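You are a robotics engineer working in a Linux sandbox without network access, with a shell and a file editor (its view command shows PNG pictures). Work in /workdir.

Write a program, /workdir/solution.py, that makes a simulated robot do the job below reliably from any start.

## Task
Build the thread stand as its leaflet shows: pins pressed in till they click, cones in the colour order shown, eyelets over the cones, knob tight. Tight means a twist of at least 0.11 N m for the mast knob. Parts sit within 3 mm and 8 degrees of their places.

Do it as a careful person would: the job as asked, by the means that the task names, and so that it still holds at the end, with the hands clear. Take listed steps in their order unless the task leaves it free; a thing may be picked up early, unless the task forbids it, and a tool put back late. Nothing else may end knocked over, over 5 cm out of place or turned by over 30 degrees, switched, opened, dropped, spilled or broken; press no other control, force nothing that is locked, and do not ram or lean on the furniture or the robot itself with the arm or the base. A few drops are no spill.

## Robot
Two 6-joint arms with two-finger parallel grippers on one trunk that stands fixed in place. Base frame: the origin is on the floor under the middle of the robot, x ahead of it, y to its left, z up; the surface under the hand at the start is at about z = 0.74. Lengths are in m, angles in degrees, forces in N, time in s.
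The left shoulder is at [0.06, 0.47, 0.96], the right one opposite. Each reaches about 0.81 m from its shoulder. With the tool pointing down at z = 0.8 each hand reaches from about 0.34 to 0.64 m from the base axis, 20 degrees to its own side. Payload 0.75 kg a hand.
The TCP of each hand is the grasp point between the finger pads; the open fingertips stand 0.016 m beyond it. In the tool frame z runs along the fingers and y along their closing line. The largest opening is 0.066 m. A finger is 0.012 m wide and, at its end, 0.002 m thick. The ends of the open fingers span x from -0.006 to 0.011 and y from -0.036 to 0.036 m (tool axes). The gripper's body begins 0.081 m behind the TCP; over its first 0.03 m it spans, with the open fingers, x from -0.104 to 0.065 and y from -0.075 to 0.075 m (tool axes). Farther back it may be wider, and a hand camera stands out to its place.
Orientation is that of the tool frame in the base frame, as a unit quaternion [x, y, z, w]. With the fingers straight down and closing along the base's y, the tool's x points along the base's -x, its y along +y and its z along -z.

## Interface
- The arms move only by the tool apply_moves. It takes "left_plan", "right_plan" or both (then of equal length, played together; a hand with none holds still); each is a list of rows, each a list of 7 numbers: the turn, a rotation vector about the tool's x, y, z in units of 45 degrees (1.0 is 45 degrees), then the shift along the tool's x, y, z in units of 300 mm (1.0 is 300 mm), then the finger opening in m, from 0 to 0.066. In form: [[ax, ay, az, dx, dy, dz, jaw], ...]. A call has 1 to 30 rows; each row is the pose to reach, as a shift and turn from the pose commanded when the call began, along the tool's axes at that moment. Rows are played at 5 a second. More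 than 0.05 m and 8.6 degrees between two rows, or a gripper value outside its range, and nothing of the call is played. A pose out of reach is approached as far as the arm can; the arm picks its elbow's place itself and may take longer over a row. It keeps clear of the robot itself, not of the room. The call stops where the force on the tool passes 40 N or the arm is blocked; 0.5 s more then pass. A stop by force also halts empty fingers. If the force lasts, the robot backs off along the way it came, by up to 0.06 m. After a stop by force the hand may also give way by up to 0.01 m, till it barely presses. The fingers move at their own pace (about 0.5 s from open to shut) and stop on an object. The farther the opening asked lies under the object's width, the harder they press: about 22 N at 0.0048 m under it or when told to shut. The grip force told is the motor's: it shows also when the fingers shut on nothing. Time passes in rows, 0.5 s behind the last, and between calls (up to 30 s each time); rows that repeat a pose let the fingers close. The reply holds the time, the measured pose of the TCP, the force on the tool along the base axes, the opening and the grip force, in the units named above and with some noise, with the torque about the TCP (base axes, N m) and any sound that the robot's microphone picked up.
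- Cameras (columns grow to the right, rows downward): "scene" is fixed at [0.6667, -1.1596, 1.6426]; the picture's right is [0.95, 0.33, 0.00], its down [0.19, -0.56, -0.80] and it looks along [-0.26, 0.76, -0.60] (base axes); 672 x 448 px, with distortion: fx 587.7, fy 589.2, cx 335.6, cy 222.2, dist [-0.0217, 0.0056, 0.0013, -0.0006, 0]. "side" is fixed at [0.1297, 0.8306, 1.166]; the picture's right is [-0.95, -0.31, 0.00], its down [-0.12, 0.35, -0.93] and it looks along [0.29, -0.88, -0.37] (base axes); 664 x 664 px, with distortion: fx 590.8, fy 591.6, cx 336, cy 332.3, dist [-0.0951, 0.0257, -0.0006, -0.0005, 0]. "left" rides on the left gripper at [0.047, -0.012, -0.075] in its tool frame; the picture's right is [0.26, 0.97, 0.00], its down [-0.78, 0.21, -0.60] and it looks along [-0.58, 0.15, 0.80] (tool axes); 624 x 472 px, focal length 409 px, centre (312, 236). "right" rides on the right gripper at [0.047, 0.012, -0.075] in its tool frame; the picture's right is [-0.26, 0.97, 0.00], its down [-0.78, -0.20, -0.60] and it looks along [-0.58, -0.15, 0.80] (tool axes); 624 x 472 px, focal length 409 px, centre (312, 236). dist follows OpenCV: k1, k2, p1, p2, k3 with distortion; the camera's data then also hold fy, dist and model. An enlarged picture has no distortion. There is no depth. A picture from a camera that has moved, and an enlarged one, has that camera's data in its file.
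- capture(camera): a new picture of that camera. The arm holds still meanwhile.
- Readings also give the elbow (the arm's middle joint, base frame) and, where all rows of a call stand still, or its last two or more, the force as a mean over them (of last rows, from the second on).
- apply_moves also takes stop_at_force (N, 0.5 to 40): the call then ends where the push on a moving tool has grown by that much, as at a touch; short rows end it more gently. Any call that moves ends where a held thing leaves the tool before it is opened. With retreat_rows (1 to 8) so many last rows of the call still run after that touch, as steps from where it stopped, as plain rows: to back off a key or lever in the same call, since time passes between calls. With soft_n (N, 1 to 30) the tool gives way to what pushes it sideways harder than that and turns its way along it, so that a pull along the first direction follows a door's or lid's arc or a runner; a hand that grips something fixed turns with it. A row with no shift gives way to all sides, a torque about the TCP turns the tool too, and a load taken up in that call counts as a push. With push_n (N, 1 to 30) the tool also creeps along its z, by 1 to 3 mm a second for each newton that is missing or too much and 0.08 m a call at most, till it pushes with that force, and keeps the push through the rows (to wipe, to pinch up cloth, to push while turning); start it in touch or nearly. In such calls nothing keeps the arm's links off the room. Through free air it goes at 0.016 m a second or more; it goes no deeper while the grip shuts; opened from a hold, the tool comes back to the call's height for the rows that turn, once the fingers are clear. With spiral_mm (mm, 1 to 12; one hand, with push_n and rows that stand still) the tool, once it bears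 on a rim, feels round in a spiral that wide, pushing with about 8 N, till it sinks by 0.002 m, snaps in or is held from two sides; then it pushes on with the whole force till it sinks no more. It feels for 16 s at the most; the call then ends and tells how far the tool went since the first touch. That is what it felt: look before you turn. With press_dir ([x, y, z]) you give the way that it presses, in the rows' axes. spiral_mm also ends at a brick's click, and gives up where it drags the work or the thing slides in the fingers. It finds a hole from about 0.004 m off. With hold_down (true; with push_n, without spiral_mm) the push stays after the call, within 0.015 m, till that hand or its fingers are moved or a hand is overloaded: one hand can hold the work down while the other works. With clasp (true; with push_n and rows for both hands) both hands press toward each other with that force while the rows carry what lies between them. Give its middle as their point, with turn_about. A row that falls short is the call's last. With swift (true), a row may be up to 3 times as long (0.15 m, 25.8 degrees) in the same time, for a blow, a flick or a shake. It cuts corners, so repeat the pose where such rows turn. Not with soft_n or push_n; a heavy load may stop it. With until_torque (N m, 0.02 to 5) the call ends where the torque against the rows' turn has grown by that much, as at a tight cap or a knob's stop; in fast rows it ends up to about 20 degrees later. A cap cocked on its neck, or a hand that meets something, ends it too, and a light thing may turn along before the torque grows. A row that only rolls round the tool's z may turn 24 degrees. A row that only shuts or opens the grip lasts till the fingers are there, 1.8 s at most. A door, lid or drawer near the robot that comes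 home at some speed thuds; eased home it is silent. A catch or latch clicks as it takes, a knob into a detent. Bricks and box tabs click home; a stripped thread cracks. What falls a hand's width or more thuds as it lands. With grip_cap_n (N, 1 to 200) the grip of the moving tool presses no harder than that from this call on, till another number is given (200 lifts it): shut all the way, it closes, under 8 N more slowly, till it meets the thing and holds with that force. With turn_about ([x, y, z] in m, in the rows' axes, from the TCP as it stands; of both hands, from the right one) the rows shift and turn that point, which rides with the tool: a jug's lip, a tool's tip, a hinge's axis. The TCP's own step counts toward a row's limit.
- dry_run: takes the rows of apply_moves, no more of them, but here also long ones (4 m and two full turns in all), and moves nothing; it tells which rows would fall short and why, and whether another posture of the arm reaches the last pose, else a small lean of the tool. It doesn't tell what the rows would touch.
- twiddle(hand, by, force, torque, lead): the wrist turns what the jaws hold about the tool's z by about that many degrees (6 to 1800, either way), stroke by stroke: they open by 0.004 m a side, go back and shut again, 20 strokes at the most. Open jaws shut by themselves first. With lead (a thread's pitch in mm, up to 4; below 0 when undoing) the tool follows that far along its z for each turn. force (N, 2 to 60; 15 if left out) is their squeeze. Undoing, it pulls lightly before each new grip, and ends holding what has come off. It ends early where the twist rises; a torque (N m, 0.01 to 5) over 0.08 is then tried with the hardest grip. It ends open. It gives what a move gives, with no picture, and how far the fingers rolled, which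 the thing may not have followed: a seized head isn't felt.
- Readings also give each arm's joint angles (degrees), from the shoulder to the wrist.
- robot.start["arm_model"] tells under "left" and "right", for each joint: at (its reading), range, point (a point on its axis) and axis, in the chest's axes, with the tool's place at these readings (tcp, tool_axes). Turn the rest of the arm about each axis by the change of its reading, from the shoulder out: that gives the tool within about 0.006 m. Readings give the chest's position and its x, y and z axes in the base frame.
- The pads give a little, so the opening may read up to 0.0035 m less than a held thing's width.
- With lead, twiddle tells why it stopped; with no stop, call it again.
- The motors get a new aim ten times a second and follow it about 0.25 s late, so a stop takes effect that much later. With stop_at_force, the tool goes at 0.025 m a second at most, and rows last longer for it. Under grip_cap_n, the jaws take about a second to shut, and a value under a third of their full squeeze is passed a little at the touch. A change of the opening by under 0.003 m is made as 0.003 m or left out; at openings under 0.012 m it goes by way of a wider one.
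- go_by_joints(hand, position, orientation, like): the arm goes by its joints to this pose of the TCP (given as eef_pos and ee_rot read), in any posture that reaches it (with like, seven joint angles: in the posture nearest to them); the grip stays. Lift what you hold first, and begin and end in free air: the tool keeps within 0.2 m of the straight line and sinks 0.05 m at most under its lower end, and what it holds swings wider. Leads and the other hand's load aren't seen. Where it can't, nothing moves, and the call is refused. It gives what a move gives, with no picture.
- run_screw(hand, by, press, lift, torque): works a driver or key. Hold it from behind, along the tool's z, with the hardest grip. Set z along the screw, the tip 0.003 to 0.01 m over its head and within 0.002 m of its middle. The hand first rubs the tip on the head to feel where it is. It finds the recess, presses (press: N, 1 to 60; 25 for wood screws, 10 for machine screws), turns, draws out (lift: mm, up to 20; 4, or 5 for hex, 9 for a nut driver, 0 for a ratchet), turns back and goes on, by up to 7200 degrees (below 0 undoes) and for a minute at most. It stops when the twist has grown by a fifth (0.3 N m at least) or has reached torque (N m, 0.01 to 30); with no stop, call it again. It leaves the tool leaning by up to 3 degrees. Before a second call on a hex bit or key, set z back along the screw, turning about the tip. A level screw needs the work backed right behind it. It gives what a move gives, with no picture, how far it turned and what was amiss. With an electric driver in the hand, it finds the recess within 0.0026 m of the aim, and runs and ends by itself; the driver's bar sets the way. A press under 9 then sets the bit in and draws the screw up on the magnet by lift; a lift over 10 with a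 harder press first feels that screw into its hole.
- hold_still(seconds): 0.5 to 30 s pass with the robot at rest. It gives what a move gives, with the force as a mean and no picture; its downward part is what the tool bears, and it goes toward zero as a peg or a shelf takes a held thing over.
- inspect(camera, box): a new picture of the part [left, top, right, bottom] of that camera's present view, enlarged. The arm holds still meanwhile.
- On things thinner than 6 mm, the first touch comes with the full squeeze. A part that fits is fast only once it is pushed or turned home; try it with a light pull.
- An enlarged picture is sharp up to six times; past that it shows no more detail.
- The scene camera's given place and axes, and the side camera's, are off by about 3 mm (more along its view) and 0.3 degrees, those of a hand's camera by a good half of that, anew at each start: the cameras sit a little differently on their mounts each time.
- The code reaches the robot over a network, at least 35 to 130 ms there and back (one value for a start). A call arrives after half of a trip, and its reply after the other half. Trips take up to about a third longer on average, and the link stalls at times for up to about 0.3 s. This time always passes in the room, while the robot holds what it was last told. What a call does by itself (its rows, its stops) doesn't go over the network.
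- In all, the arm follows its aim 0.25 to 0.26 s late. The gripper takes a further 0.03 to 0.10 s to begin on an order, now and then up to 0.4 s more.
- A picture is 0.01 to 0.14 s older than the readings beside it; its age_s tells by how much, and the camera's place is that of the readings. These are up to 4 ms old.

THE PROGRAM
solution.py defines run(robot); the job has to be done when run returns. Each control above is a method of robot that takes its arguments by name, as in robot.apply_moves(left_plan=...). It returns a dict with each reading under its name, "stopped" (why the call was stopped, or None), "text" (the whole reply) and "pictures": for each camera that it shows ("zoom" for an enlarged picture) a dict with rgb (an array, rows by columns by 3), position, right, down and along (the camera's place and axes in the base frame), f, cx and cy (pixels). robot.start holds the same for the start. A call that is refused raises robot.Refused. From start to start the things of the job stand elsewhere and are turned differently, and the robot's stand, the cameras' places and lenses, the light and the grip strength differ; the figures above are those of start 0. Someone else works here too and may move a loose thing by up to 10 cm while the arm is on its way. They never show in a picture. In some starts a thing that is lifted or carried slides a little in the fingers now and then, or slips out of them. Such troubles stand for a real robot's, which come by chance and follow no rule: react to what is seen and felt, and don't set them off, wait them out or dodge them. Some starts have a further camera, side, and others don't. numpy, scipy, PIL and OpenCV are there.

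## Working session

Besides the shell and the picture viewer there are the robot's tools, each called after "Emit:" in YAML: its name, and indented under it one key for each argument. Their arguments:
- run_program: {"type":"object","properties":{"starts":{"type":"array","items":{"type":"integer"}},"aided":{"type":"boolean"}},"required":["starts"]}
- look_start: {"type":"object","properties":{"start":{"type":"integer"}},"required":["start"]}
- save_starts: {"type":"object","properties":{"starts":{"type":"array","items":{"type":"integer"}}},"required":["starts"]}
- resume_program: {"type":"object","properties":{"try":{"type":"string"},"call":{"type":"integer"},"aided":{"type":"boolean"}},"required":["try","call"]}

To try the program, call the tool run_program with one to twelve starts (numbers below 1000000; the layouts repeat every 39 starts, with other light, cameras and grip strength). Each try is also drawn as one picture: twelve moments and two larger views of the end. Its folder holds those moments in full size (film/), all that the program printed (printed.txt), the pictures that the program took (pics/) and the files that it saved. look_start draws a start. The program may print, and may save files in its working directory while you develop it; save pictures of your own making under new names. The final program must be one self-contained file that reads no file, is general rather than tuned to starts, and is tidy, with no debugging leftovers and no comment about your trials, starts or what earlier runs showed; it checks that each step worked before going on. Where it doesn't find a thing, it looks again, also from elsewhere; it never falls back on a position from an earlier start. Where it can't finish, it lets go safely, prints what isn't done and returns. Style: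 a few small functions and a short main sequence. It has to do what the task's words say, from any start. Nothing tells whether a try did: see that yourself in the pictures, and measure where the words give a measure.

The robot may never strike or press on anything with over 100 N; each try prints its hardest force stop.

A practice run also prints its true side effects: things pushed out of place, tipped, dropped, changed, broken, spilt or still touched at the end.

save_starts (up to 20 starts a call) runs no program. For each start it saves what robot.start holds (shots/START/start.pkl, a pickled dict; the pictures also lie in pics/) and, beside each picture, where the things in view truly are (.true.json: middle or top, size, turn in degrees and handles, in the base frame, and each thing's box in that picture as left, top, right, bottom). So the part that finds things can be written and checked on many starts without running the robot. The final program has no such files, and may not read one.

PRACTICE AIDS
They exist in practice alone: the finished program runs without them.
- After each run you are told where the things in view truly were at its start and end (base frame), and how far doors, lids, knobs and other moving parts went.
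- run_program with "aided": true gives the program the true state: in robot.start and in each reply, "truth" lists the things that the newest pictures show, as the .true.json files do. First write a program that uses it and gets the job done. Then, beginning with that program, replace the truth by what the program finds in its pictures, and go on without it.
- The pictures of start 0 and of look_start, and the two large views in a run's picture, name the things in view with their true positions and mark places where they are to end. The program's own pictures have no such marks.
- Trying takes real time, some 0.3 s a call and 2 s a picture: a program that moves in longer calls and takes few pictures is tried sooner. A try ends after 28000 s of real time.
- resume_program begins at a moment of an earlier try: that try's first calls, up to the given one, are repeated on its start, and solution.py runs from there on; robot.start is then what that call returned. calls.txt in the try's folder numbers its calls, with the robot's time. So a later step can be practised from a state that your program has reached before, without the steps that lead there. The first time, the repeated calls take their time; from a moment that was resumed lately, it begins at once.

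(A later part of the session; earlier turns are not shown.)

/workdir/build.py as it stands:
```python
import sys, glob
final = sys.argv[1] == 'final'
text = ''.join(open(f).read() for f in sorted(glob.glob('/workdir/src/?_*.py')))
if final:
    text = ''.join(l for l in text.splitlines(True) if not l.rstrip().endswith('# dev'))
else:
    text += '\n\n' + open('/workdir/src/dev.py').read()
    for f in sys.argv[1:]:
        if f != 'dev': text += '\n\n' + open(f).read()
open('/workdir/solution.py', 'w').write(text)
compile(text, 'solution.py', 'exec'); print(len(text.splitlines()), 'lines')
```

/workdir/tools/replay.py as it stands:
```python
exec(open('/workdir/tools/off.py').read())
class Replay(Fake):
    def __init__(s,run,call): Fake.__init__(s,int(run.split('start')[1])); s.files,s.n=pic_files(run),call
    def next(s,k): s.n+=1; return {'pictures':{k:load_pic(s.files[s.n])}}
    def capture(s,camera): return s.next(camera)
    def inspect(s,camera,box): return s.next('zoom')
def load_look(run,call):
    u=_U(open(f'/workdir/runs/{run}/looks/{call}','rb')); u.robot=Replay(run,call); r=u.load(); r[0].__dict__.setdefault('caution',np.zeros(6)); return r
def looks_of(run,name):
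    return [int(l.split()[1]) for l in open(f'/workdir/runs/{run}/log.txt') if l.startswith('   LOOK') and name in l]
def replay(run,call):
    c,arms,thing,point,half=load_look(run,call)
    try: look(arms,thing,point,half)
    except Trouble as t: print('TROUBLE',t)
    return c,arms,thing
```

Emit:
run_program:
  starts: [158,169,178,180,181,182,183,185,186,187,188,189]

```text
start 158: the program ran to its end; ended at 1796 s after 970 calls; force stops 0; side effects: none; picture: runs/058_start158/film.png
truly, at the start (base frame, m): felt pad middle [0.433, -0.297, 0.744], turned -105.0 degrees; cone holder middle [0.684, -0.506, 0.759], turned -49.0 degrees; overlock cone middle [0.522, 0.225, 0.795], turned -54.0 degrees; felt pad middle [0.435, -0.39, 0.744], turned -90.0 degrees; cone holder middle [0.293, -0.432, 0.759], turned 177.0 degrees; overlock cone middle [0.695, 0.261, 0.795], turned 170.0 degrees; felt pad middle [0.269, -0.255, 0.744], turned 65.0 degrees; cone holder middle [0.364, -0.459, 0.759], turned -70.0 degrees; overlock cone middle [0.571, 0.355, 0.795], turned -78.0 degrees; felt pad middle [0.411, -0.548, 0.744], turned -98.0 degrees; cone holder middle [0.294, -0.13, 0.759], turned -132.0 degrees; overlock cone middle [0.319, -0.01, 0.795], turned -85.0 degrees; mast middle [0.52, -0.528, 0.856], turned -94.0 degrees; guide bar middle [0.358, 0.339, 0.746], turned 90.0 degrees; wound bobbin middle [0.554, -0.047, 0.745], turned -160.0 degrees; spool pin middle [0.532, -0.328, 0.795], turned -94.0 degrees
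truly, at the end (base frame, m): felt pad middle [0.442, -0.022, 0.766], turned 173.0 degrees; cone holder middle [0.442, 0.064, 0.788], turned 34.0 degrees; overlock cone middle [0.442, 0.063, 0.825], turned -74.0 degrees; felt pad middle [0.442, 0.064, 0.766], turned 35.0 degrees; cone holder middle [0.442, -0.195, 0.788], turned 97.0 degrees; overlock cone middle [0.441, -0.021, 0.825], turned 145.0 degrees; felt pad middle [0.442, -0.194, 0.766], turned -55.0 degrees; cone holder middle [0.442, -0.107, 0.788], turned -140.0 degrees; overlock cone middle [0.443, -0.108, 0.825], turned 157.0 degrees; felt pad middle [0.442, -0.108, 0.766], turned -151.0 degrees; cone holder middle [0.442, -0.021, 0.788], turned 112.0 degrees; overlock cone middle [0.443, -0.195, 0.825], turned -112.0 degrees; mast middle [0.502, -0.065, 0.856], turned -88.0 degrees; guide bar middle [0.473, -0.064, 0.95], turned -91.0 degrees; wound bobbin middle [0.502, -0.194, 0.767], turned -173.0 degrees; spool pin middle [0.442, 0.064, 0.795], turned 33.0 degrees
   48 s  Colour order: pink cone, red cone, cream cone, purple cone
  170 s  In place: pin.
  232 s  In place: pin.
  295 s  In place: pin.
  401 s  In place: pin.
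  458 s  In place: felt pad.
  513 s  In place: felt pad.
  567 s  In place: felt pad.
  616 s  In place: felt pad.
  681 s  In place: cone holder.
  732 s  In place: cone holder.
  786 s  In place: cone holder.
  837 s  In place: cone holder.
  889 s  In place: bobbin.
  972 s  In place: mast.
 1029 s  In place: red cone.
 1094 s  In place: cream cone.
 1147 s  In place: pink cone.
 1205 s  In place: purple cone.
 1261 s  In place: guide bar.
 1319 s  In place: knob.
 1790 s  The thread stand is built.

start 169: the program ran to its end; ended at 1971 s after 1077 calls; force stops 0; side effects: none; picture: runs/058_start169/film.png
truly, at the start (base frame, m): felt pad middle [0.485, -0.25, 0.744], turned -77.0 degrees; cone holder middle [0.5, -0.424, 0.759], turned 159.0 degrees; overlock cone middle [0.535, 0.246, 0.795], turned 50.0 degrees; felt pad middle [0.688, -0.301, 0.744], turned -75.0 degrees; cone holder middle [0.428, -0.439, 0.759], turned 141.0 degrees; overlock cone middle [0.45, 0.381, 0.795], turned 27.0 degrees; felt pad middle [0.399, -0.28, 0.744], turned -94.0 degrees; cone holder middle [0.335, -0.461, 0.759], turned -95.0 degrees; overlock cone middle [0.682, 0.402, 0.795], turned -105.0 degrees; felt pad middle [0.397, -0.194, 0.744], turned 4.0 degrees; cone holder middle [0.345, 0.003, 0.759], turned 12.0 degrees; overlock cone middle [0.63, 0.309, 0.795], turned -107.0 degrees; mast middle [0.585, -0.44, 0.856], turned -90.0 degrees; guide bar middle [0.331, 0.293, 0.746], turned -94.0 degrees; wound bobbin middle [0.304, -0.21, 0.745], turned 149.0 degrees; spool pin middle [0.585, -0.24, 0.795], turned -90.0 degrees
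truly, at the end (base frame, m): felt pad middle [0.491, 0.114, 0.766], turned -79.0 degrees; cone holder middle [0.491, 0.113, 0.788], turned -62.0 degrees; overlock cone middle [0.492, 0.113, 0.825], turned 32.0 degrees; felt pad middle [0.492, -0.144, 0.766], turned -13.0 degrees; cone holder middle [0.491, -0.059, 0.788], turned 83.0 degrees; overlock cone middle [0.49, 0.028, 0.825], turned -115.0 degrees; felt pad middle [0.491, -0.059, 0.766], turned 11.0 degrees; cone holder middle [0.492, -0.144, 0.788], turned -170.0 degrees; overlock cone middle [0.491, -0.059, 0.825], turned -119.0 degrees; felt pad middle [0.491, 0.027, 0.766], turned 109.0 degrees; cone holder middle [0.491, 0.028, 0.788], turned -24.0 degrees; overlock cone middle [0.492, -0.145, 0.825], turned 177.0 degrees; mast middle [0.551, -0.015, 0.856], turned -178.0 degrees; guide bar middle [0.523, -0.015, 0.95], turned -91.0 degrees; wound bobbin middle [0.551, -0.145, 0.767], turned -116.0 degrees; spool pin middle [0.491, 0.114, 0.795], turned -2.0 degrees
   49 s  Colour order: pink cone, red cone, cream cone, purple cone
  141 s  In place: pin.
  203 s  In place: pin.
  293 s  In place: pin.
  350 s  In place: pin.
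  406 s  In place: felt pad.
  412 s  Trying again: the felt pad is not where it was thought to be.
  506 s  In place: felt pad.
  567 s  In place: felt pad.
  620 s  In place: felt pad.
  675 s  In place: cone holder.
  728 s  In place: cone holder.
  793 s  In place: cone holder.
  848 s  In place: cone holder.
  904 s  In place: bobbin.
  976 s  In place: mast.
 1034 s  In place: red cone.
 1096 s  In place: cream cone.
 1150 s  In place: pink cone.
 1246 s  In place: purple cone.
 1294 s  In place: guide bar.
 1344 s  In place: knob.
 1965 s  The thread stand is built.

start 178: the program ran to its end; ended at 2003 s after 1095 calls; force stops 0; side effects: none; picture: runs/058_start178/film.png
truly, at the start (base frame, m): felt pad middle [0.471, -0.241, 0.744], turned -106.0 degrees; cone holder middle [0.781, -0.393, 0.759], turned -74.0 degrees; overlock cone middle [0.674, 0.344, 0.795], turned -6.0 degrees; felt pad middle [0.388, -0.242, 0.744], turned 87.0 degrees; cone holder middle [0.299, -0.225, 0.759], turned 172.0 degrees; overlock cone middle [0.588, 0.315, 0.795], turned 177.0 degrees; felt pad middle [0.326, -0.142, 0.744], turned 106.0 degrees; cone holder middle [0.481, -0.374, 0.759], turned 22.0 degrees; overlock cone middle [0.556, 0.413, 0.795], turned 115.0 degrees; felt pad middle [0.475, -0.465, 0.744], turned 57.0 degrees; cone holder middle [0.4, -0.364, 0.759], turned -33.0 degrees; overlock cone middle [0.469, 0.254, 0.795], turned -90.0 degrees; mast middle [0.586, -0.434, 0.856], turned -90.0 degrees; guide bar middle [0.356, 0.247, 0.746], turned -91.0 degrees; wound bobbin middle [0.294, 0.028, 0.745], turned 48.0 degrees; spool pin middle [0.586, -0.234, 0.795], turned -90.0 degrees
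truly, at the end (base frame, m): felt pad middle [0.492, -0.144, 0.766], turned -1.0 degrees; cone holder middle [0.492, -0.143, 0.788], turned 38.0 degrees; overlock cone middle [0.492, 0.115, 0.825], turned -24.0 degrees; felt pad middle [0.492, -0.058, 0.766], turned -10.0 degrees; cone holder middle [0.492, 0.115, 0.788], turned 90.0 degrees; overlock cone middle [0.493, 0.027, 0.825], turned 131.0 degrees; felt pad middle [0.492, 0.028, 0.766], turned -163.0 degrees; cone holder middle [0.492, 0.027, 0.788], turned 165.0 degrees; overlock cone middle [0.492, -0.056, 0.825], turned -12.0 degrees; felt pad middle [0.492, 0.114, 0.766], turned 29.0 degrees; cone holder middle [0.492, -0.057, 0.788], turned -111.0 degrees; overlock cone middle [0.492, -0.144, 0.825], turned -148.0 degrees; mast middle [0.552, -0.015, 0.856], turned -177.0 degrees; guide bar middle [0.523, -0.014, 0.95], turned -92.0 degrees; wound bobbin middle [0.552, -0.145, 0.767], turned 10.0 degrees; spool pin middle [0.492, 0.114, 0.795], turned -3.0 degrees
   48 s  Colour order: pink cone, red cone, cream cone, purple cone
  160 s  In place: pin.
  235 s  In place: pin.
  298 s  In place: pin.
  355 s  In place: pin.
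  415 s  In place: felt pad.
  478 s  In place: felt pad.
  547 s  In place: felt pad.
  605 s  In place: felt pad.
  662 s  In place: cone holder.
  720 s  In place: cone holder.
  778 s  In place: cone holder.
  834 s  In place: cone holder.
  891 s  In place: bobbin.
  967 s  In place: mast.
 1030 s  In place: red cone.
 1099 s  In place: cream cone.
 1158 s  In place: pink cone.
 1255 s  In place: purple cone.
 1307 s  In place: guide bar.
 1381 s  In place: knob.
 1997 s  The thread stand is built.

start 180: the program ran to its end; ended at 1863 s after 1005 calls; force stops 0; side effects: none; picture: runs/058_start180/film.png
truly, at the start (base frame, m): felt pad middle [0.433, -0.271, 0.744], turned -85.0 degrees; cone holder middle [0.673, -0.317, 0.759], turned -68.0 degrees; overlock cone middle [0.511, 0.297, 0.795], turned 12.0 degrees; felt pad middle [0.285, -0.401, 0.744], turned -40.0 degrees; cone holder middle [0.709, -0.458, 0.759], turned -102.0 degrees; overlock cone middle [0.428, 0.389, 0.795], turned -173.0 degrees; felt pad middle [0.288, -0.15, 0.744], turned -16.0 degrees; cone holder middle [0.394, -0.394, 0.759], turned 42.0 degrees; overlock cone middle [0.631, 0.316, 0.795], turned 125.0 degrees; felt pad middle [0.312, -0.252, 0.744], turned 90.0 degrees; cone holder middle [0.297, -0.061, 0.759], turned -160.0 degrees; overlock cone middle [0.446, 0.205, 0.795], turned 98.0 degrees; mast middle [0.525, -0.445, 0.856], turned -91.0 degrees; guide bar middle [0.319, 0.222, 0.746], turned -98.0 degrees; wound bobbin middle [0.566, -0.045, 0.745], turned 80.0 degrees; spool pin middle [0.529, -0.245, 0.795], turned -91.0 degrees
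truly, at the end (base frame, m): felt pad middle [0.442, -0.058, 0.766], turned -180.0 degrees; cone holder middle [0.442, -0.144, 0.788], turned 21.0 degrees; overlock cone middle [0.442, 0.115, 0.825], turned -22.0 degrees; felt pad middle [0.441, -0.144, 0.766], turned -135.0 degrees; cone holder middle [0.442, 0.114, 0.788], turned -72.0 degrees; overlock cone middle [0.444, 0.029, 0.825], turned 45.0 degrees; felt pad middle [0.442, 0.028, 0.766], turned -119.0 degrees; cone holder middle [0.442, -0.057, 0.788], turned -31.0 degrees; overlock cone middle [0.442, -0.058, 0.825], turned 124.0 degrees; felt pad middle [0.442, 0.114, 0.766], turned -6.0 degrees; cone holder middle [0.442, 0.028, 0.788], turned -127.0 degrees; overlock cone middle [0.442, -0.144, 0.825], turned 53.0 degrees; mast middle [0.502, -0.015, 0.856], turned -87.0 degrees; guide bar middle [0.473, -0.014, 0.95], turned -91.0 degrees; wound bobbin middle [0.502, -0.144, 0.767], turned 83.0 degrees; spool pin middle [0.442, 0.114, 0.795], turned 23.0 degrees
   47 s  Colour order: pink cone, red cone, cream cone, purple cone
  182 s  In place: pin.
  247 s  In place: pin.
  308 s  In place: pin.
  371 s  In place: pin.
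  427 s  In place: felt pad.
  476 s  In place: felt pad.
  493 s  Trying again: the felt pad was missed.
  586 s  In place: felt pad.
  637 s  In place: felt pad.
  697 s  In place: cone holder.
  752 s  In place: cone holder.
  808 s  In place: cone holder.
  856 s  In place: cone holder.
  909 s  In place: bobbin.
  991 s  In place: mast.
 1050 s  In place: red cone.
 1112 s  In place: cream cone.
 1168 s  In place: pink cone.
 1260 s  In place: purple cone.
 1307 s  In place: guide bar.
 1363 s  In place: knob.
 1858 s  The thread stand is built.

start 181: the program ran to its end; ended at 2062 s after 1046 calls; force stops 0; side effects: none; picture: runs/058_start181/film.png
truly, at the start (base frame, m): felt pad middle [0.341, -0.342, 0.744], turned 161.0 degrees; cone holder middle [0.424, -0.372, 0.759], turned -101.0 degrees; overlock cone middle [0.305, 0.088, 0.795], turned -131.0 degrees; felt pad middle [0.426, -0.291, 0.744], turned -89.0 degrees; cone holder middle [0.271, -0.431, 0.759], turned 80.0 degrees; overlock cone middle [0.506, 0.312, 0.795], turned -31.0 degrees; felt pad middle [0.266, -0.245, 0.744], turned -21.0 degrees; cone holder middle [0.619, -0.434, 0.759], turned -167.0 degrees; overlock cone middle [0.529, 0.418, 0.795], turned -108.0 degrees; felt pad middle [0.623, -0.292, 0.744], turned 95.0 degrees; cone holder middle [0.421, -0.192, 0.759], turned 154.0 degrees; overlock cone middle [0.395, 0.34, 0.795], turned -17.0 degrees; mast middle [0.522, -0.392, 0.856], turned -90.0 degrees; guide bar middle [0.296, 0.336, 0.746], turned -89.0 degrees; wound bobbin middle [0.285, -0.1, 0.745], turned -140.0 degrees; spool pin middle [0.522, -0.192, 0.795], turned -90.0 degrees
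truly, at the end (base frame, m): felt pad middle [0.442, -0.008, 0.766], turned 85.0 degrees; cone holder middle [0.442, 0.079, 0.788], turned 44.0 degrees; overlock cone middle [0.443, 0.164, 0.825], turned -134.0 degrees; felt pad middle [0.442, 0.078, 0.766], turned 27.0 degrees; cone holder middle [0.442, -0.093, 0.788], turned 4.0 degrees; overlock cone middle [0.442, 0.078, 0.825], turned -88.0 degrees; felt pad middle [0.442, 0.164, 0.766], turned -116.0 degrees; cone holder middle [0.442, 0.164, 0.788], turned -167.0 degrees; overlock cone middle [0.443, -0.007, 0.825], turned 134.0 degrees; felt pad middle [0.442, -0.094, 0.766], turned 123.0 degrees; cone holder middle [0.442, -0.008, 0.788], turned 45.0 degrees; overlock cone middle [0.442, -0.093, 0.825], turned -152.0 degrees; mast middle [0.502, 0.035, 0.856], turned -89.0 degrees; guide bar middle [0.473, 0.034, 0.95], turned -90.0 degrees; wound bobbin middle [0.501, -0.094, 0.767], turned 88.0 degrees; spool pin middle [0.442, 0.164, 0.795], turned 19.0 degrees
   51 s  Colour order: pink cone, red cone, cream cone, purple cone
  154 s  In place: pin.
  228 s  In place: pin.
  290 s  In place: pin.
  355 s  In place: pin.
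  422 s  In place: felt pad.
  489 s  In place: felt pad.
  551 s  In place: felt pad.
  612 s  In place: felt pad.
  678 s  In place: cone holder.
  746 s  In place: cone holder.
  809 s  In place: cone holder.
  864 s  In place: cone holder.
  925 s  In place: bobbin.
 1110 s  In place: mast.
 1160 s  Trying again: the base has moved.
 1200 s  In place: red cone.
 1273 s  In place: cream cone.
 1329 s  In place: pink cone.
 1392 s  In place: purple cone.
 1441 s  In place: guide bar.
 1529 s  In place: knob.
 2056 s  The thread stand is built.

start 182: the program ran to its end; ended at 1935 s after 1114 calls; force stops 0; side effects: none; picture: runs/058_start182/film.png
truly, at the start (base frame, m): felt pad middle [0.432, -0.151, 0.744], turned 113.0 degrees; cone holder middle [0.285, -0.052, 0.759], turned 173.0 degrees; overlock cone middle [0.597, 0.376, 0.795], turned 52.0 degrees; felt pad middle [0.65, -0.245, 0.744], turned -42.0 degrees; cone holder middle [0.445, -0.286, 0.759], turned -101.0 degrees; overlock cone middle [0.695, 0.418, 0.795], turned -143.0 degrees; felt pad middle [0.301, -0.15, 0.744], turned 139.0 degrees; cone holder middle [0.371, -0.251, 0.759], turned 106.0 degrees; overlock cone middle [0.552, 0.554, 0.795], turned -148.0 degrees; felt pad middle [0.271, -0.318, 0.744], turned -159.0 degrees; cone holder middle [0.291, 0.104, 0.759], turned -4.0 degrees; overlock cone middle [0.457, 0.367, 0.795], turned 177.0 degrees; mast middle [0.535, -0.34, 0.856], turned -90.0 degrees; guide bar middle [0.343, 0.425, 0.746], turned 85.0 degrees; wound bobbin middle [0.342, 0.005, 0.745], turned 111.0 degrees; spool pin middle [0.535, -0.14, 0.795], turned -90.0 degrees
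truly, at the end (base frame, m): felt pad middle [0.442, 0.042, 0.766], turned -163.0 degrees; cone holder middle [0.443, 0.042, 0.788], turned -165.0 degrees; overlock cone middle [0.443, 0.214, 0.825], turned 35.0 degrees; felt pad middle [0.442, -0.044, 0.766], turned -6.0 degrees; cone holder middle [0.442, -0.044, 0.788], turned 21.0 degrees; overlock cone middle [0.443, 0.127, 0.825], turned 164.0 degrees; felt pad middle [0.442, 0.128, 0.766], turned 82.0 degrees; cone holder middle [0.442, 0.214, 0.788], turned 114.0 degrees; overlock cone middle [0.442, 0.041, 0.825], turned -175.0 degrees; cone holder middle [0.442, 0.127, 0.788], turned -85.0 degrees; overlock cone middle [0.443, -0.043, 0.825], turned -128.0 degrees; mast middle [0.502, 0.085, 0.856], turned -88.0 degrees; guide bar middle [0.473, 0.087, 0.95], turned -94.0 degrees; wound bobbin middle [0.502, -0.044, 0.767], turned 101.0 degrees; spool pin middle [0.442, 0.214, 0.796], turned 57.0 degrees; spool pin middle [0.442, 0.128, 0.795], turned 19.0 degrees
   49 s  Colour order: pink cone, red cone, cream cone, purple cone
  197 s  In place: pin.
  264 s  In place: pin.
  327 s  In place: pin.
  390 s  In place: pin.
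  448 s  In place: felt pad.
  513 s  In place: felt pad.
  634 s  In place: felt pad.
  688 s  In place: felt pad.
  749 s  In place: cone holder.
  806 s  In place: cone holder.
  904 s  In place: cone holder.
  960 s  In place: cone holder.
 1013 s  In place: bobbin.
 1102 s  In place: mast.
 1160 s  In place: red cone.
 1224 s  In place: cream cone.
 1277 s  In place: pink cone.
 1339 s  In place: purple cone.
 1426 s  In place: guide bar.
 1478 s  In place: knob.
 1929 s  The thread stand is built.

start 183: the program ran to its end; ended at 2071 s after 1090 calls; force stops 0; side effects: none; picture: runs/058_start183/film.png
truly, at the start (base frame, m): felt pad middle [0.362, -0.001, 0.744], turned 143.0 degrees; cone holder middle [0.372, -0.472, 0.759], turned -142.0 degrees; overlock cone middle [0.702, 0.317, 0.795], turned -176.0 degrees; felt pad middle [0.491, -0.335, 0.744], turned 118.0 degrees; cone holder middle [0.409, -0.299, 0.759], turned -153.0 degrees; overlock cone middle [0.454, 0.314, 0.795], turned 133.0 degrees; felt pad middle [0.492, -0.242, 0.744], turned -178.0 degrees; cone holder middle [0.32, -0.374, 0.759], turned -3.0 degrees; overlock cone middle [0.471, 0.437, 0.795], turned 75.0 degrees; felt pad middle [0.496, -0.441, 0.744], turned 50.0 degrees; cone holder middle [0.365, -0.103, 0.759], turned -152.0 degrees; overlock cone middle [0.492, 0.217, 0.795], turned -116.0 degrees; mast middle [0.645, -0.474, 0.856], turned -74.0 degrees; guide bar middle [0.332, 0.286, 0.746], turned -87.0 degrees; wound bobbin middle [0.365, 0.084, 0.745], turned 128.0 degrees; spool pin middle [0.59, -0.282, 0.795], turned -74.0 degrees
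truly, at the end (base frame, m): felt pad middle [0.492, 0.028, 0.766], turned 114.0 degrees; cone holder middle [0.492, 0.115, 0.788], turned 33.0 degrees; overlock cone middle [0.492, 0.116, 0.825], turned -166.0 degrees; felt pad middle [0.492, 0.114, 0.766], turned 82.0 degrees; cone holder middle [0.491, 0.028, 0.788], turned -26.0 degrees; overlock cone middle [0.491, 0.029, 0.825], turned -3.0 degrees; felt pad middle [0.492, -0.143, 0.766], turned 117.0 degrees; cone holder middle [0.493, -0.144, 0.788], turned -94.0 degrees; overlock cone middle [0.492, -0.057, 0.825], turned -70.0 degrees; felt pad middle [0.492, -0.058, 0.766], turned -168.0 degrees; cone holder middle [0.492, -0.058, 0.788], turned 120.0 degrees; overlock cone middle [0.493, -0.144, 0.825], turned 177.0 degrees; mast middle [0.552, -0.015, 0.856], turned 3.0 degrees; guide bar middle [0.523, -0.014, 0.95], turned -92.0 degrees; wound bobbin middle [0.551, -0.144, 0.767], turned 154.0 degrees; spool pin middle [0.492, 0.114, 0.795], turned 22.0 degrees
   51 s  Colour order: pink cone, red cone, cream cone, purple cone
  144 s  In place: pin.
  211 s  In place: pin.
  302 s  In place: pin.
  367 s  In place: pin.
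  426 s  In place: felt pad.
  486 s  In place: felt pad.
  539 s  In place: felt pad.
  589 s  In place: felt pad.
  646 s  In place: cone holder.
  710 s  In place: cone holder.
  770 s  In place: cone holder.
  823 s  In place: cone holder.
  872 s  In place: bobbin.
  944 s  In place: mast.
 1005 s  In place: red cone.
 1079 s  In place: cream cone.
 1140 s  In place: pink cone.
 1157 s  Trying again: the purple cone is not where it was thought to be.
 1300 s  In place: purple cone.
 1355 s  In place: guide bar.
 1448 s  In place: knob.
 2065 s  The thread stand is built.

start 185: the program ran to its end; ended at 1997 s after 1121 calls; force stops 0; side effects: none; picture: runs/058_start185/film.png
truly, at the start (base frame, m): felt pad middle [0.418, -0.203, 0.744], turned 71.0 degrees; cone holder middle [0.374, -0.436, 0.759], turned -15.0 degrees; overlock cone middle [0.572, 0.282, 0.795], turned -108.0 degrees; felt pad middle [0.447, -0.411, 0.744], turned 1.0 degrees; cone holder middle [0.358, -0.126, 0.759], turned 90.0 degrees; overlock cone middle [0.698, 0.34, 0.795], turned 26.0 degrees; felt pad middle [0.35, -0.345, 0.744], turned 70.0 degrees; cone holder middle [0.312, -0.201, 0.759], turned 59.0 degrees; overlock cone middle [0.567, 0.464, 0.795], turned 179.0 degrees; felt pad middle [0.483, -0.325, 0.744], turned -58.0 degrees; cone holder middle [0.307, -0.01, 0.759], turned -11.0 degrees; overlock cone middle [0.387, 0.15, 0.795], turned -104.0 degrees; mast middle [0.6, -0.418, 0.856], turned -91.0 degrees; guide bar middle [0.421, 0.419, 0.746], turned -66.0 degrees; wound bobbin middle [0.376, -0.052, 0.745], turned 176.0 degrees; spool pin middle [0.602, -0.218, 0.795], turned -91.0 degrees
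truly, at the end (base frame, m): felt pad middle [0.492, 0.164, 0.766], turned -75.0 degrees; cone holder middle [0.492, -0.094, 0.788], turned 131.0 degrees; overlock cone middle [0.493, 0.165, 0.825], turned -129.0 degrees; felt pad middle [0.492, -0.008, 0.766], turned 145.0 degrees; cone holder middle [0.492, -0.007, 0.788], turned -10.0 degrees; overlock cone middle [0.492, 0.079, 0.825], turned -27.0 degrees; felt pad middle [0.493, -0.094, 0.766], turned -166.0 degrees; cone holder middle [0.493, 0.164, 0.788], turned 37.0 degrees; overlock cone middle [0.492, -0.008, 0.825], turned 55.0 degrees; felt pad middle [0.492, 0.078, 0.766], turned 85.0 degrees; cone holder middle [0.493, 0.078, 0.788], turned 15.0 degrees; overlock cone middle [0.493, -0.094, 0.825], turned -70.0 degrees; mast middle [0.552, 0.035, 0.856], turned -90.0 degrees; guide bar middle [0.523, 0.035, 0.95], turned -91.0 degrees; wound bobbin middle [0.552, -0.094, 0.767], turned 144.0 degrees; spool pin middle [0.492, 0.164, 0.795], turned -71.0 degrees
   49 s  Colour order: pink cone, red cone, cream cone, purple cone
  197 s  In place: pin.
  278 s  In place: pin.
  339 s  In place: pin.
  400 s  In place: pin.
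  459 s  In place: felt pad.
  519 s  In place: felt pad.
  611 s  In place: felt pad.
  666 s  In place: felt pad.
  717 s  In place: cone holder.
  774 s  In place: cone holder.
  827 s  In place: cone holder.
  880 s  In place: cone holder.
  932 s  In place: bobbin.
 1016 s  In place: mast.
 1075 s  In place: red cone.
 1146 s  In place: cream cone.
 1205 s  In place: pink cone.
 1267 s  In place: purple cone.
 1389 s  In place: guide bar.
 1443 s  In place: knob.
 1992 s  The thread stand is built.

start 186: the program ran to its end; ended at 2536 s after 1442 calls; force stops 0; side effects: none; picture: runs/058_start186/film.png
truly, at the start (base frame, m): felt pad middle [0.347, -0.28, 0.744], turned -155.0 degrees; cone holder middle [0.418, -0.456, 0.759], turned -168.0 degrees; overlock cone middle [0.451, 0.261, 0.795], turned -78.0 degrees; felt pad middle [0.441, -0.209, 0.744], turned -92.0 degrees; cone holder middle [0.345, -0.379, 0.759], turned 20.0 degrees; overlock cone middle [0.436, 0.494, 0.795], turned -128.0 degrees; felt pad middle [0.34, -0.161, 0.744], turned 165.0 degrees; cone holder middle [0.645, -0.365, 0.759], turned 2.0 degrees; overlock cone middle [0.579, 0.428, 0.795], turned 84.0 degrees; felt pad middle [0.427, -0.377, 0.744], turned 24.0 degrees; cone holder middle [0.292, -0.075, 0.759], turned 142.0 degrees; overlock cone middle [0.469, 0.397, 0.795], turned 147.0 degrees; mast middle [0.535, -0.39, 0.856], turned -90.0 degrees; guide bar middle [0.323, 0.325, 0.746], turned 92.0 degrees; wound bobbin middle [0.306, 0.143, 0.745], turned -141.0 degrees; spool pin middle [0.535, -0.19, 0.795], turned -90.0 degrees
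truly, at the end (base frame, m): felt pad middle [0.442, -0.008, 0.766], turned -35.0 degrees; cone holder middle [0.441, -0.008, 0.788], turned -23.0 degrees; overlock cone middle [0.442, 0.163, 0.825], turned 5.0 degrees; felt pad middle [0.441, -0.094, 0.766], turned -27.0 degrees; cone holder middle [0.442, 0.164, 0.788], turned 156.0 degrees; overlock cone middle [0.442, 0.078, 0.825], turned 50.0 degrees; felt pad middle [0.442, 0.078, 0.766], turned 69.0 degrees; cone holder middle [0.442, -0.094, 0.788], turned 56.0 degrees; overlock cone middle [0.442, -0.008, 0.825], turned 97.0 degrees; felt pad middle [0.441, 0.164, 0.766], turned 172.0 degrees; cone holder middle [0.442, 0.079, 0.788], turned 159.0 degrees; overlock cone middle [0.443, -0.094, 0.825], turned -162.0 degrees; mast middle [0.502, 0.035, 0.856], turned -91.0 degrees; guide bar middle [0.473, 0.036, 0.95], turned -92.0 degrees; wound bobbin middle [0.501, -0.094, 0.767], turned -108.0 degrees; spool pin middle [0.442, 0.164, 0.795], turned 20.0 degrees
   49 s  Colour order: pink cone, red cone, cream cone, purple cone
  151 s  In place: pin.
  246 s  In place: pin.
  313 s  In place: pin.
  367 s  In place: pin.
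  427 s  In place: felt pad.
  486 s  In place: felt pad.
  545 s  In place: felt pad.
  603 s  In place: felt pad.
  658 s  In place: cone holder.
  722 s  In place: cone holder.
  783 s  In place: cone holder.
  833 s  In place: cone holder.
  890 s  In place: bobbin.
 1407 s  Trying again: the mast does not go in.
 1550 s  In place: mast.
 1611 s  In place: red cone.
 1673 s  In place: cream cone.
 1731 s  In place: pink cone.
 1797 s  In place: purple cone.
 1979 s  Trying again: the guide bar does not go in.
 2040 s  In place: guide bar.
 2092 s  In place: knob.
 2530 s  The thread stand is built.

start 187: the program ran to its end; ended at 2033 s after 1101 calls; force stops 0; side effects: none; picture: runs/058_start187/film.png
truly, at the start (base frame, m): felt pad middle [0.285, -0.177, 0.744], turned -161.0 degrees; cone holder middle [0.434, -0.198, 0.759], turned 90.0 degrees; overlock cone middle [0.401, 0.395, 0.795], turned -150.0 degrees; felt pad middle [0.434, -0.273, 0.744], turned -73.0 degrees; cone holder middle [0.382, -0.365, 0.759], turned 124.0 degrees; overlock cone middle [0.496, 0.467, 0.795], turned 72.0 degrees; felt pad middle [0.691, -0.312, 0.744], turned 15.0 degrees; cone holder middle [0.289, -0.422, 0.759], turned -171.0 degrees; overlock cone middle [0.518, 0.372, 0.795], turned -42.0 degrees; felt pad middle [0.277, -0.266, 0.744], turned 171.0 degrees; cone holder middle [0.297, -0.063, 0.759], turned 170.0 degrees; overlock cone middle [0.399, 0.262, 0.795], turned 110.0 degrees; mast middle [0.531, -0.38, 0.856], turned -93.0 degrees; guide bar middle [0.288, 0.263, 0.746], turned -84.0 degrees; wound bobbin middle [0.335, 0.051, 0.745], turned 47.0 degrees; spool pin middle [0.543, -0.18, 0.795], turned -93.0 degrees
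truly, at the end (base frame, m): felt pad middle [0.442, 0.078, 0.766], turned 104.0 degrees; cone holder middle [0.442, -0.009, 0.788], turned -160.0 degrees; overlock cone middle [0.442, 0.165, 0.825], turned -68.0 degrees; felt pad middle [0.442, -0.008, 0.766], turned 48.0 degrees; cone holder middle [0.442, 0.164, 0.788], turned -81.0 degrees; overlock cone middle [0.443, 0.078, 0.825], turned 94.0 degrees; felt pad middle [0.442, -0.094, 0.766], turned 1.0 degrees; cone holder middle [0.442, -0.094, 0.788], turned -30.0 degrees; overlock cone middle [0.442, -0.009, 0.825], turned 29.0 degrees; felt pad middle [0.442, 0.164, 0.766], turned 79.0 degrees; cone holder middle [0.442, 0.078, 0.788], turned -174.0 degrees; overlock cone middle [0.443, -0.093, 0.825], turned -176.0 degrees; mast middle [0.502, 0.035, 0.856], turned -90.0 degrees; guide bar middle [0.473, 0.035, 0.95], turned -90.0 degrees; wound bobbin middle [0.501, -0.094, 0.767], turned 10.0 degrees; spool pin middle [0.442, 0.164, 0.795], turned -4.0 degrees
   47 s  Colour order: pink cone, red cone, cream cone, purple cone
  178 s  In place: pin.
  247 s  In place: pin.
  311 s  In place: pin.
  371 s  In place: pin.
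  432 s  In place: felt pad.
  494 s  In place: felt pad.
  546 s  Trying again: the felt pad is not where it was thought to be.
  584 s  In place: felt pad.
  644 s  In place: felt pad.
  702 s  In place: cone holder.
  766 s  In place: cone holder.
  822 s  In place: cone holder.
  882 s  In place: cone holder.
  941 s  In place: bobbin.
 1028 s  In place: mast.
 1092 s  In place: red cone.
 1104 s  Trying again: the cream cone slipped out.
 1225 s  In place: cream cone.
 1285 s  In place: pink cone.
 1356 s  In place: purple cone.
 1374 s  Trying again: the guide bar slipped out.
 1475 s  In place: guide bar.
 1530 s  In place: knob.
 2026 s  The thread stand is built.

start 188: the program ran to its end; ended at 1951 s after 1050 calls; force stops 0; side effects: ts holder1 on the floor; ts cone2 on the floor; picture: runs/058_start188/film.png
truly, at the start (base frame, m): felt pad middle [0.714, -0.347, 0.744], turned 97.0 degrees; cone holder middle [0.416, -0.456, 0.759], turned 56.0 degrees; overlock cone middle [0.683, 0.312, 0.795], turned 146.0 degrees; felt pad middle [0.467, -0.37, 0.744], turned 165.0 degrees; cone holder middle [0.502, -0.449, 0.759], turned -8.0 degrees; overlock cone middle [0.655, 0.457, 0.795], turned 61.0 degrees; felt pad middle [0.31, -0.183, 0.744], turned -84.0 degrees; cone holder middle [0.313, -0.431, 0.759], turned 159.0 degrees; overlock cone middle [0.45, 0.384, 0.795], turned -100.0 degrees; felt pad middle [0.355, -0.291, 0.744], turned 134.0 degrees; cone holder middle [0.323, -0.083, 0.759], turned -48.0 degrees; overlock cone middle [0.462, 0.225, 0.795], turned 143.0 degrees; mast middle [0.599, -0.481, 0.856], turned -89.0 degrees; guide bar middle [0.345, 0.266, 0.746], turned 93.0 degrees; wound bobbin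 middle [0.315, 0.06, 0.745], turned 150.0 degrees; spool pin middle [0.595, -0.282, 0.795], turned -89.0 degrees
truly, at the end (base frame, m): felt pad middle [0.492, -0.145, 0.766], turned -170.0 degrees; cone holder middle [0.493, 0.114, 0.788], turned 16.0 degrees; overlock cone middle [0.493, 0.115, 0.825], turned 124.0 degrees; felt pad middle [0.492, 0.028, 0.766], turned -74.0 degrees; cone holder middle [0.478, -0.5, 0.019], turned 23.0 degrees; overlock cone middle [0.493, 0.027, 0.825], turned 19.0 degrees; felt pad middle [0.491, -0.058, 0.766], turned -134.0 degrees; cone holder middle [0.492, -0.145, 0.788], turned 78.0 degrees; overlock cone middle [0.315, -0.238, 0.025], turned 30.0 degrees; felt pad middle [0.492, 0.114, 0.766], turned 61.0 degrees; cone holder middle [0.492, 0.028, 0.788], turned -28.0 degrees; overlock cone middle [0.493, -0.145, 0.825], turned 89.0 degrees; mast middle [0.552, -0.015, 0.856], turned 2.0 degrees; guide bar middle [0.523, -0.014, 0.95], turned -92.0 degrees; wound bobbin middle [0.552, -0.144, 0.767], turned 96.0 degrees; spool pin middle [0.492, 0.114, 0.795], turned 8.0 degrees
   49 s  Colour order: pink cone, red cone, cream cone, purple cone
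  164 s  In place: pin.
  229 s  In place: pin.
  290 s  In place: pin.
  352 s  In place: pin.
  414 s  In place: felt pad.
  466 s  In place: felt pad.
  522 s  In place: felt pad.
  572 s  In place: felt pad.
  632 s  In place: cone holder.
  689 s  In place: cone holder.
  748 s  In place: cone holder.
  804 s  In place: cone holder.
  862 s  In place: bobbin.
  939 s  In place: mast.
  998 s  In place: red cone.
 1069 s  In place: cream cone.
 1125 s  In place: pink cone.
 1216 s  In place: purple cone.
 1272 s  In place: guide bar.
 1331 s  In place: knob.
 1945 s  The thread stand is built.

start 189: the program ran to its end; ended at 1985 s after 1062 calls; force stops 0; side effects: none; picture: runs/058_start189/film.png
truly, at the start (base frame, m): felt pad middle [0.36, -0.107, 0.744], turned 164.0 degrees; cone holder middle [0.709, -0.369, 0.759], turned -130.0 degrees; overlock cone middle [0.601, 0.502, 0.795], turned 92.0 degrees; felt pad middle [0.313, -0.198, 0.744], turned 121.0 degrees; cone holder middle [0.456, -0.377, 0.759], turned -3.0 degrees; overlock cone middle [0.517, 0.439, 0.795], turned 75.0 degrees; felt pad middle [0.487, -0.209, 0.744], turned -78.0 degrees; cone holder middle [0.311, -0.432, 0.759], turned -72.0 degrees; overlock cone middle [0.521, 0.299, 0.795], turned 23.0 degrees; felt pad middle [0.363, -0.333, 0.744], turned -75.0 degrees; cone holder middle [0.365, 0.088, 0.759], turned 134.0 degrees; overlock cone middle [0.673, 0.318, 0.795], turned -134.0 degrees; mast middle [0.585, -0.39, 0.856], turned -90.0 degrees; guide bar middle [0.379, 0.32, 0.746], turned -85.0 degrees; wound bobbin middle [0.349, 0.008, 0.745], turned 0.0 degrees; spool pin middle [0.585, -0.19, 0.795], turned -90.0 degrees
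truly, at the end (base frame, m): felt pad middle [0.491, 0.078, 0.766], turned -131.0 degrees; cone holder middle [0.492, -0.094, 0.788], turned -121.0 degrees; overlock cone middle [0.493, 0.164, 0.825], turned 48.0 degrees; felt pad middle [0.492, -0.008, 0.766], turned -130.0 degrees; cone holder middle [0.491, -0.009, 0.788], turned 139.0 degrees; overlock cone middle [0.492, 0.078, 0.825], turned -51.0 degrees; felt pad middle [0.492, 0.164, 0.766], turned -108.0 degrees; cone holder middle [0.492, 0.164, 0.788], turned -158.0 degrees; overlock cone middle [0.492, -0.008, 0.825], turned -83.0 degrees; felt pad middle [0.492, -0.095, 0.766], turned 54.0 degrees; cone holder middle [0.491, 0.078, 0.788], turned -176.0 degrees; overlock cone middle [0.493, -0.093, 0.825], turned -142.0 degrees; mast middle [0.552, 0.035, 0.856], turned -90.0 degrees; guide bar middle [0.522, 0.035, 0.95], turned -91.0 degrees; wound bobbin middle [0.552, -0.094, 0.767], turned -34.0 degrees; spool pin middle [0.491, 0.164, 0.795], turned -71.0 degrees
   49 s  Colour order: pink cone, red cone, cream cone, purple cone
  189 s  In place: pin.
  257 s  In place: pin.
  332 s  In place: pin.
  385 s  In place: pin.
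  444 s  In place: felt pad.
  503 s  In place: felt pad.
  592 s  In place: felt pad.
  652 s  In place: felt pad.
  706 s  In place: cone holder.
  763 s  In place: cone holder.
  863 s  In place: cone holder.
  924 s  In place: cone holder.
  980 s  In place: bobbin.
 1066 s  In place: mast.
 1128 s  In place: red cone.
 1188 s  In place: cream cone.
 1244 s  In place: pink cone.
 1313 s  In place: purple cone.
 1361 s  In place: guide bar.
 1421 s  In place: knob.
 1979 s  The thread stand is built.
```

View /workdir/runs/058_start188/film.png

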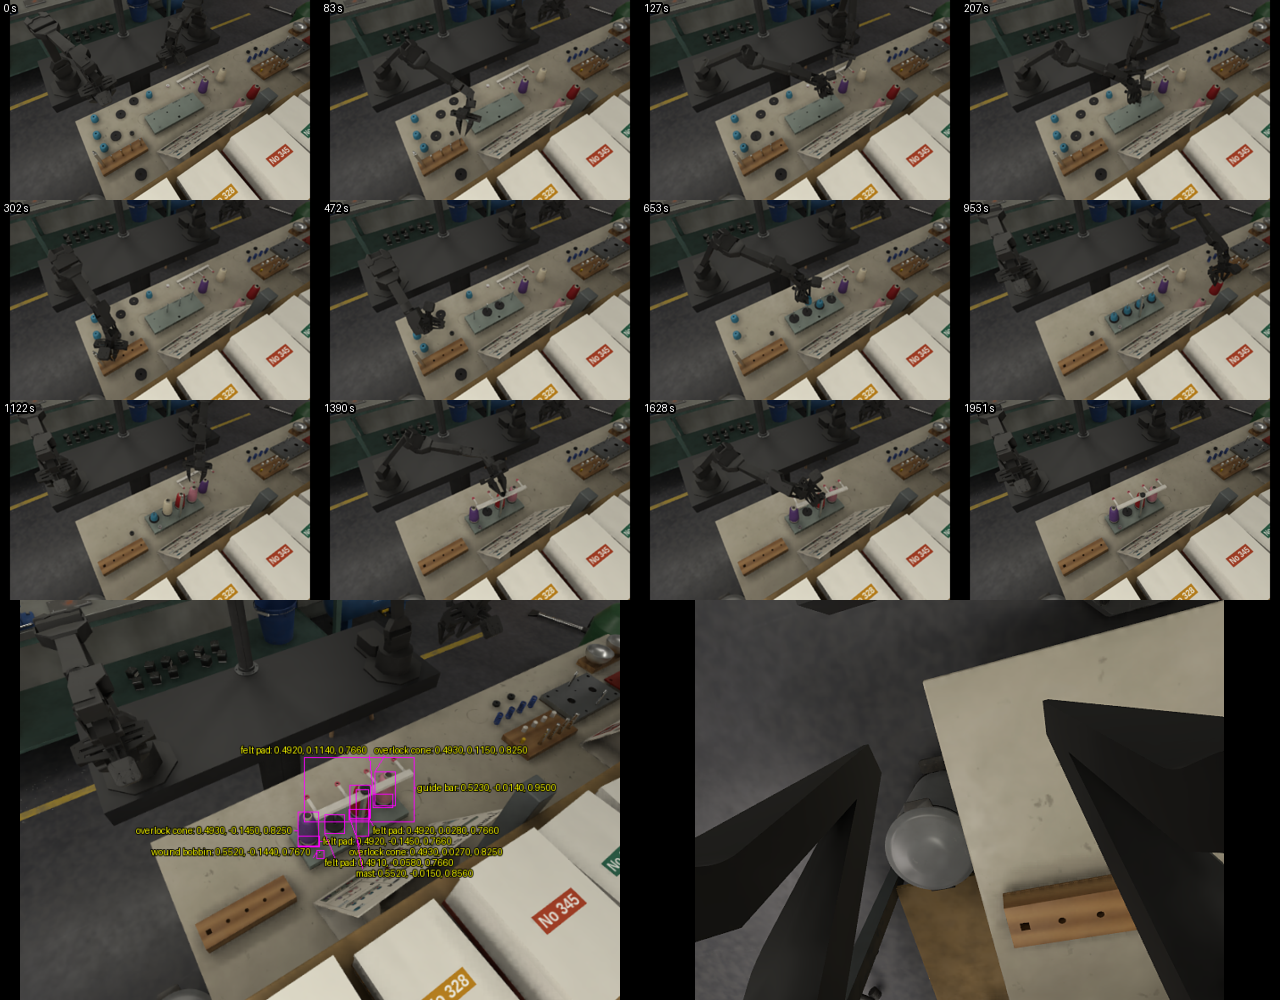

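```bash
cd /workdir && cmp solution.py final_A.py && cat runs/058_start188/printed.txt | tail -30; ls runs/058_start188/film; ls runs/058_start188/pics | wc -l; cat tools/pv.py
```

```text
   49 s  Colour order: pink cone, red cone, cream cone, purple cone
  164 s  In place: pin.
  229 s  In place: pin.
  290 s  In place: pin.
  352 s  In place: pin.
  414 s  In place: felt pad.
  466 s  In place: felt pad.
  522 s  In place: felt pad.
  572 s  In place: felt pad.
  632 s  In place: cone holder.
  689 s  In place: cone holder.
  748 s  In place: cone holder.
  804 s  In place: cone holder.
  862 s  In place: bobbin.
  939 s  In place: mast.
  998 s  In place: red cone.
 1069 s  In place: cream cone.
 1125 s  In place: pink cone.
 1216 s  In place: purple cone.
 1272 s  In place: guide bar.
 1331 s  In place: knob.
 1945 s  The thread stand is built.
00_0s.png
01_83s.png
02_127s.png
03_207s.png
04_302s.png
05_472s.png
06_653s.png
07_953s.png
08_1122s.png
09_1390s.png
10_1628s.png
11_1951s.png
782
exec(open('/workdir/tools/replay.py').read())
import sys
run=sys.argv[1]; calls=[int(a) for a in sys.argv[2:]]
f=pic_files(run); ims=[]
for c in calls:
    im=cv2.imread(f[c]); im=cv2.convertScaleAbs((im/255.)**.7*255); cv2.putText(im,f'{c} {f[c].split("_")[-1]}',(4,25),0,.8,(0,255,255),2); ims.append(cv2.resize(im,(468,354)))
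while len(ims)%4: ims.append(0*ims[0])
cv2.imwrite('/workdir/view/a.png',np.vstack([np.hstack(ims[k:k+4]) for k in range(0,len(ims),4)]))
```

```bash
cd /workdir && python build.py exp/common.py >/dev/null && cp solution.py /tmp/devsol.py && cp final_A.py solution.py && head -8 tools/lib.py && awk '$2>1030 && $2<1340' runs/058_start188/calls.txt | awk '{printf "%s:%s:%s ", $1, $2, substr($4,1,1)}'
```

```text
import glob,sys,pickle
for f in sorted(glob.glob('/workdir/src/?_*.py'))+['/workdir/src/dev.py']: exec(compile(open(f).read(),f,'exec'))
sys.path.insert(0,'/workdir/tools'); from mont import mont
import json
def load_pic(f):
    d=json.load(open(f[:-4]+'.json')); d['rgb']=cv2.imread(f)[...,::-1].copy(); return d
class Fake:
    def __init__(s,n): s.start=pickle.load(open(f'/workdir/shots/{n%39}/start.pkl','rb'))
625:1032.0:a 626:1033.8:a 627:1035.7:a 628:1037.1:a 629:1038.1:a 630:1038.2:c 631:1038.3:c 632:1038.4:i 633:1038.5:i 634:1043.2:a 635:1044.6:a 636:1046.0:a 637:1047.4:a 638:1048.8:a 639:1050.2:a 640:1051.0:a 641:1052.3:a 642:1054.0:a 643:1054.0:c 644:1054.2:c 645:1054.2:i 646:1054.4:i 647:1063.8:a 648:1068.7:a 649:1072.3:a 650:1072.5:c 651:1072.6:i 652:1075.5:a 653:1076.9:a 654:1077.7:a 655:1078.5:a 656:1080.1:a 657:1081.7:a 658:1085.1:a 659:1091.2:a 660:1091.3:c 661:1091.4:c 662:1091.5:i 663:1091.6:i 664:1096.6:a 665:1097.8:a 666:1097.9:c 667:1098.0:c 668:1098.1:i 669:1098.2:i 670:1103.1:a 671:1104.5:a 672:1105.9:a 673:1107.3:a 674:1108.7:a 675:1109.8:a 676:1110.8:a 677:1112.2:a 678:1112.2:c 679:1112.3:c 680:1112.4:i 681:1112.5:i 682:1122.0:a 683:1125.2:a 684:1140.4:a 685:1140.5:c 686:1140.6:i 687:1144.0:a 688:1145.4:a 689:1147.0:a 690:1148.6:a 691:1151.9:a 692:1152.0:c 693:1152.1:i 694:1154.4:a 695:1155.7:a 696:1157.1:a 697:1157.2:c 698:1157.3:i 699:1161.6:a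 700:1166.4:a 701:1166.5:c 702:1166.6:i 703:1169.4:a 704:1170.8:a 705:1172.4:a 706:1174.0:a 707:1177.7:a 708:1185.2:a 709:1185.3:c 710:1185.4:c 711:1185.5:i 712:1185.6:i 713:1189.7:a 714:1190.9:a 715:1191.0:c 716:1191.1:c 717:1191.2:i 718:1191.3:i 719:1194.6:a 720:1196.0:a 721:1197.4:a 722:1198.8:a 723:1200.2:a 724:1201.6:a 725:1202.9:a 726:1204.3:a 727:1204.4:c 728:1204.5:c 729:1204.6:i 730:1204.7:i 731:1213.1:a 732:1216.3:a 733:1221.9:a 734:1222.0:c 735:1222.1:i 736:1225.1:a 737:1226.5:a 738:1227.3:a 739:1228.3:a 740:1229.9:a 741:1237.3:a 742:1240.3:a 743:1244.9:a 744:1245.0:c 745:1245.1:c 746:1245.2:i 747:1245.3:i 748:1249.2:a 749:1251.0:a 750:1252.8:a 751:1254.6:a 752:1256.0:a 753:1256.1:c 754:1256.2:c 755:1256.3:i 756:1256.4:i 757:1259.3:a 758:1261.2:a 759:1262.6:a 760:1262.7:c 761:1262.8:c 762:1262.9:i 763:1263.1:i 764:1267.9:a 765:1272.0:a 766:1277.6:a 767:1277.7:c 768:1277.8:i 769:1281.0:a 770:1282.5:a 771:1284.0:a 772:1285.6:a 773:1287.2:a 774:1292.3:a 775:1298.1:a 776:1298.2:c 777:1298.3:c 778:1298.4:i 779:1298.5:i 780:1305.1:a 781:1307.1:a 782:1309.1:a 783:1311.1:a 784:1312.3:a 785:1312.4:c 786:1312.5:c 787:1312.6:i 788:1312.7:i 789:1320.1:a 790:1321.5:a 791:1321.6:c 792:1321.7:c 793:1321.8:i 794:1321.9:i 795:1327.5:a 796:1331.2:a 797:1335.4:a 798:1335.5:c 799:1335.6:i 800:1338.1:a 
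```

```bash
cd /workdir && OMP_NUM_THREADS=1 python tools/pv.py 058_start188 643 644 678 679 685 692 697 701 709 710 727 728 734 744 745 776
```

```text
(no output)
```

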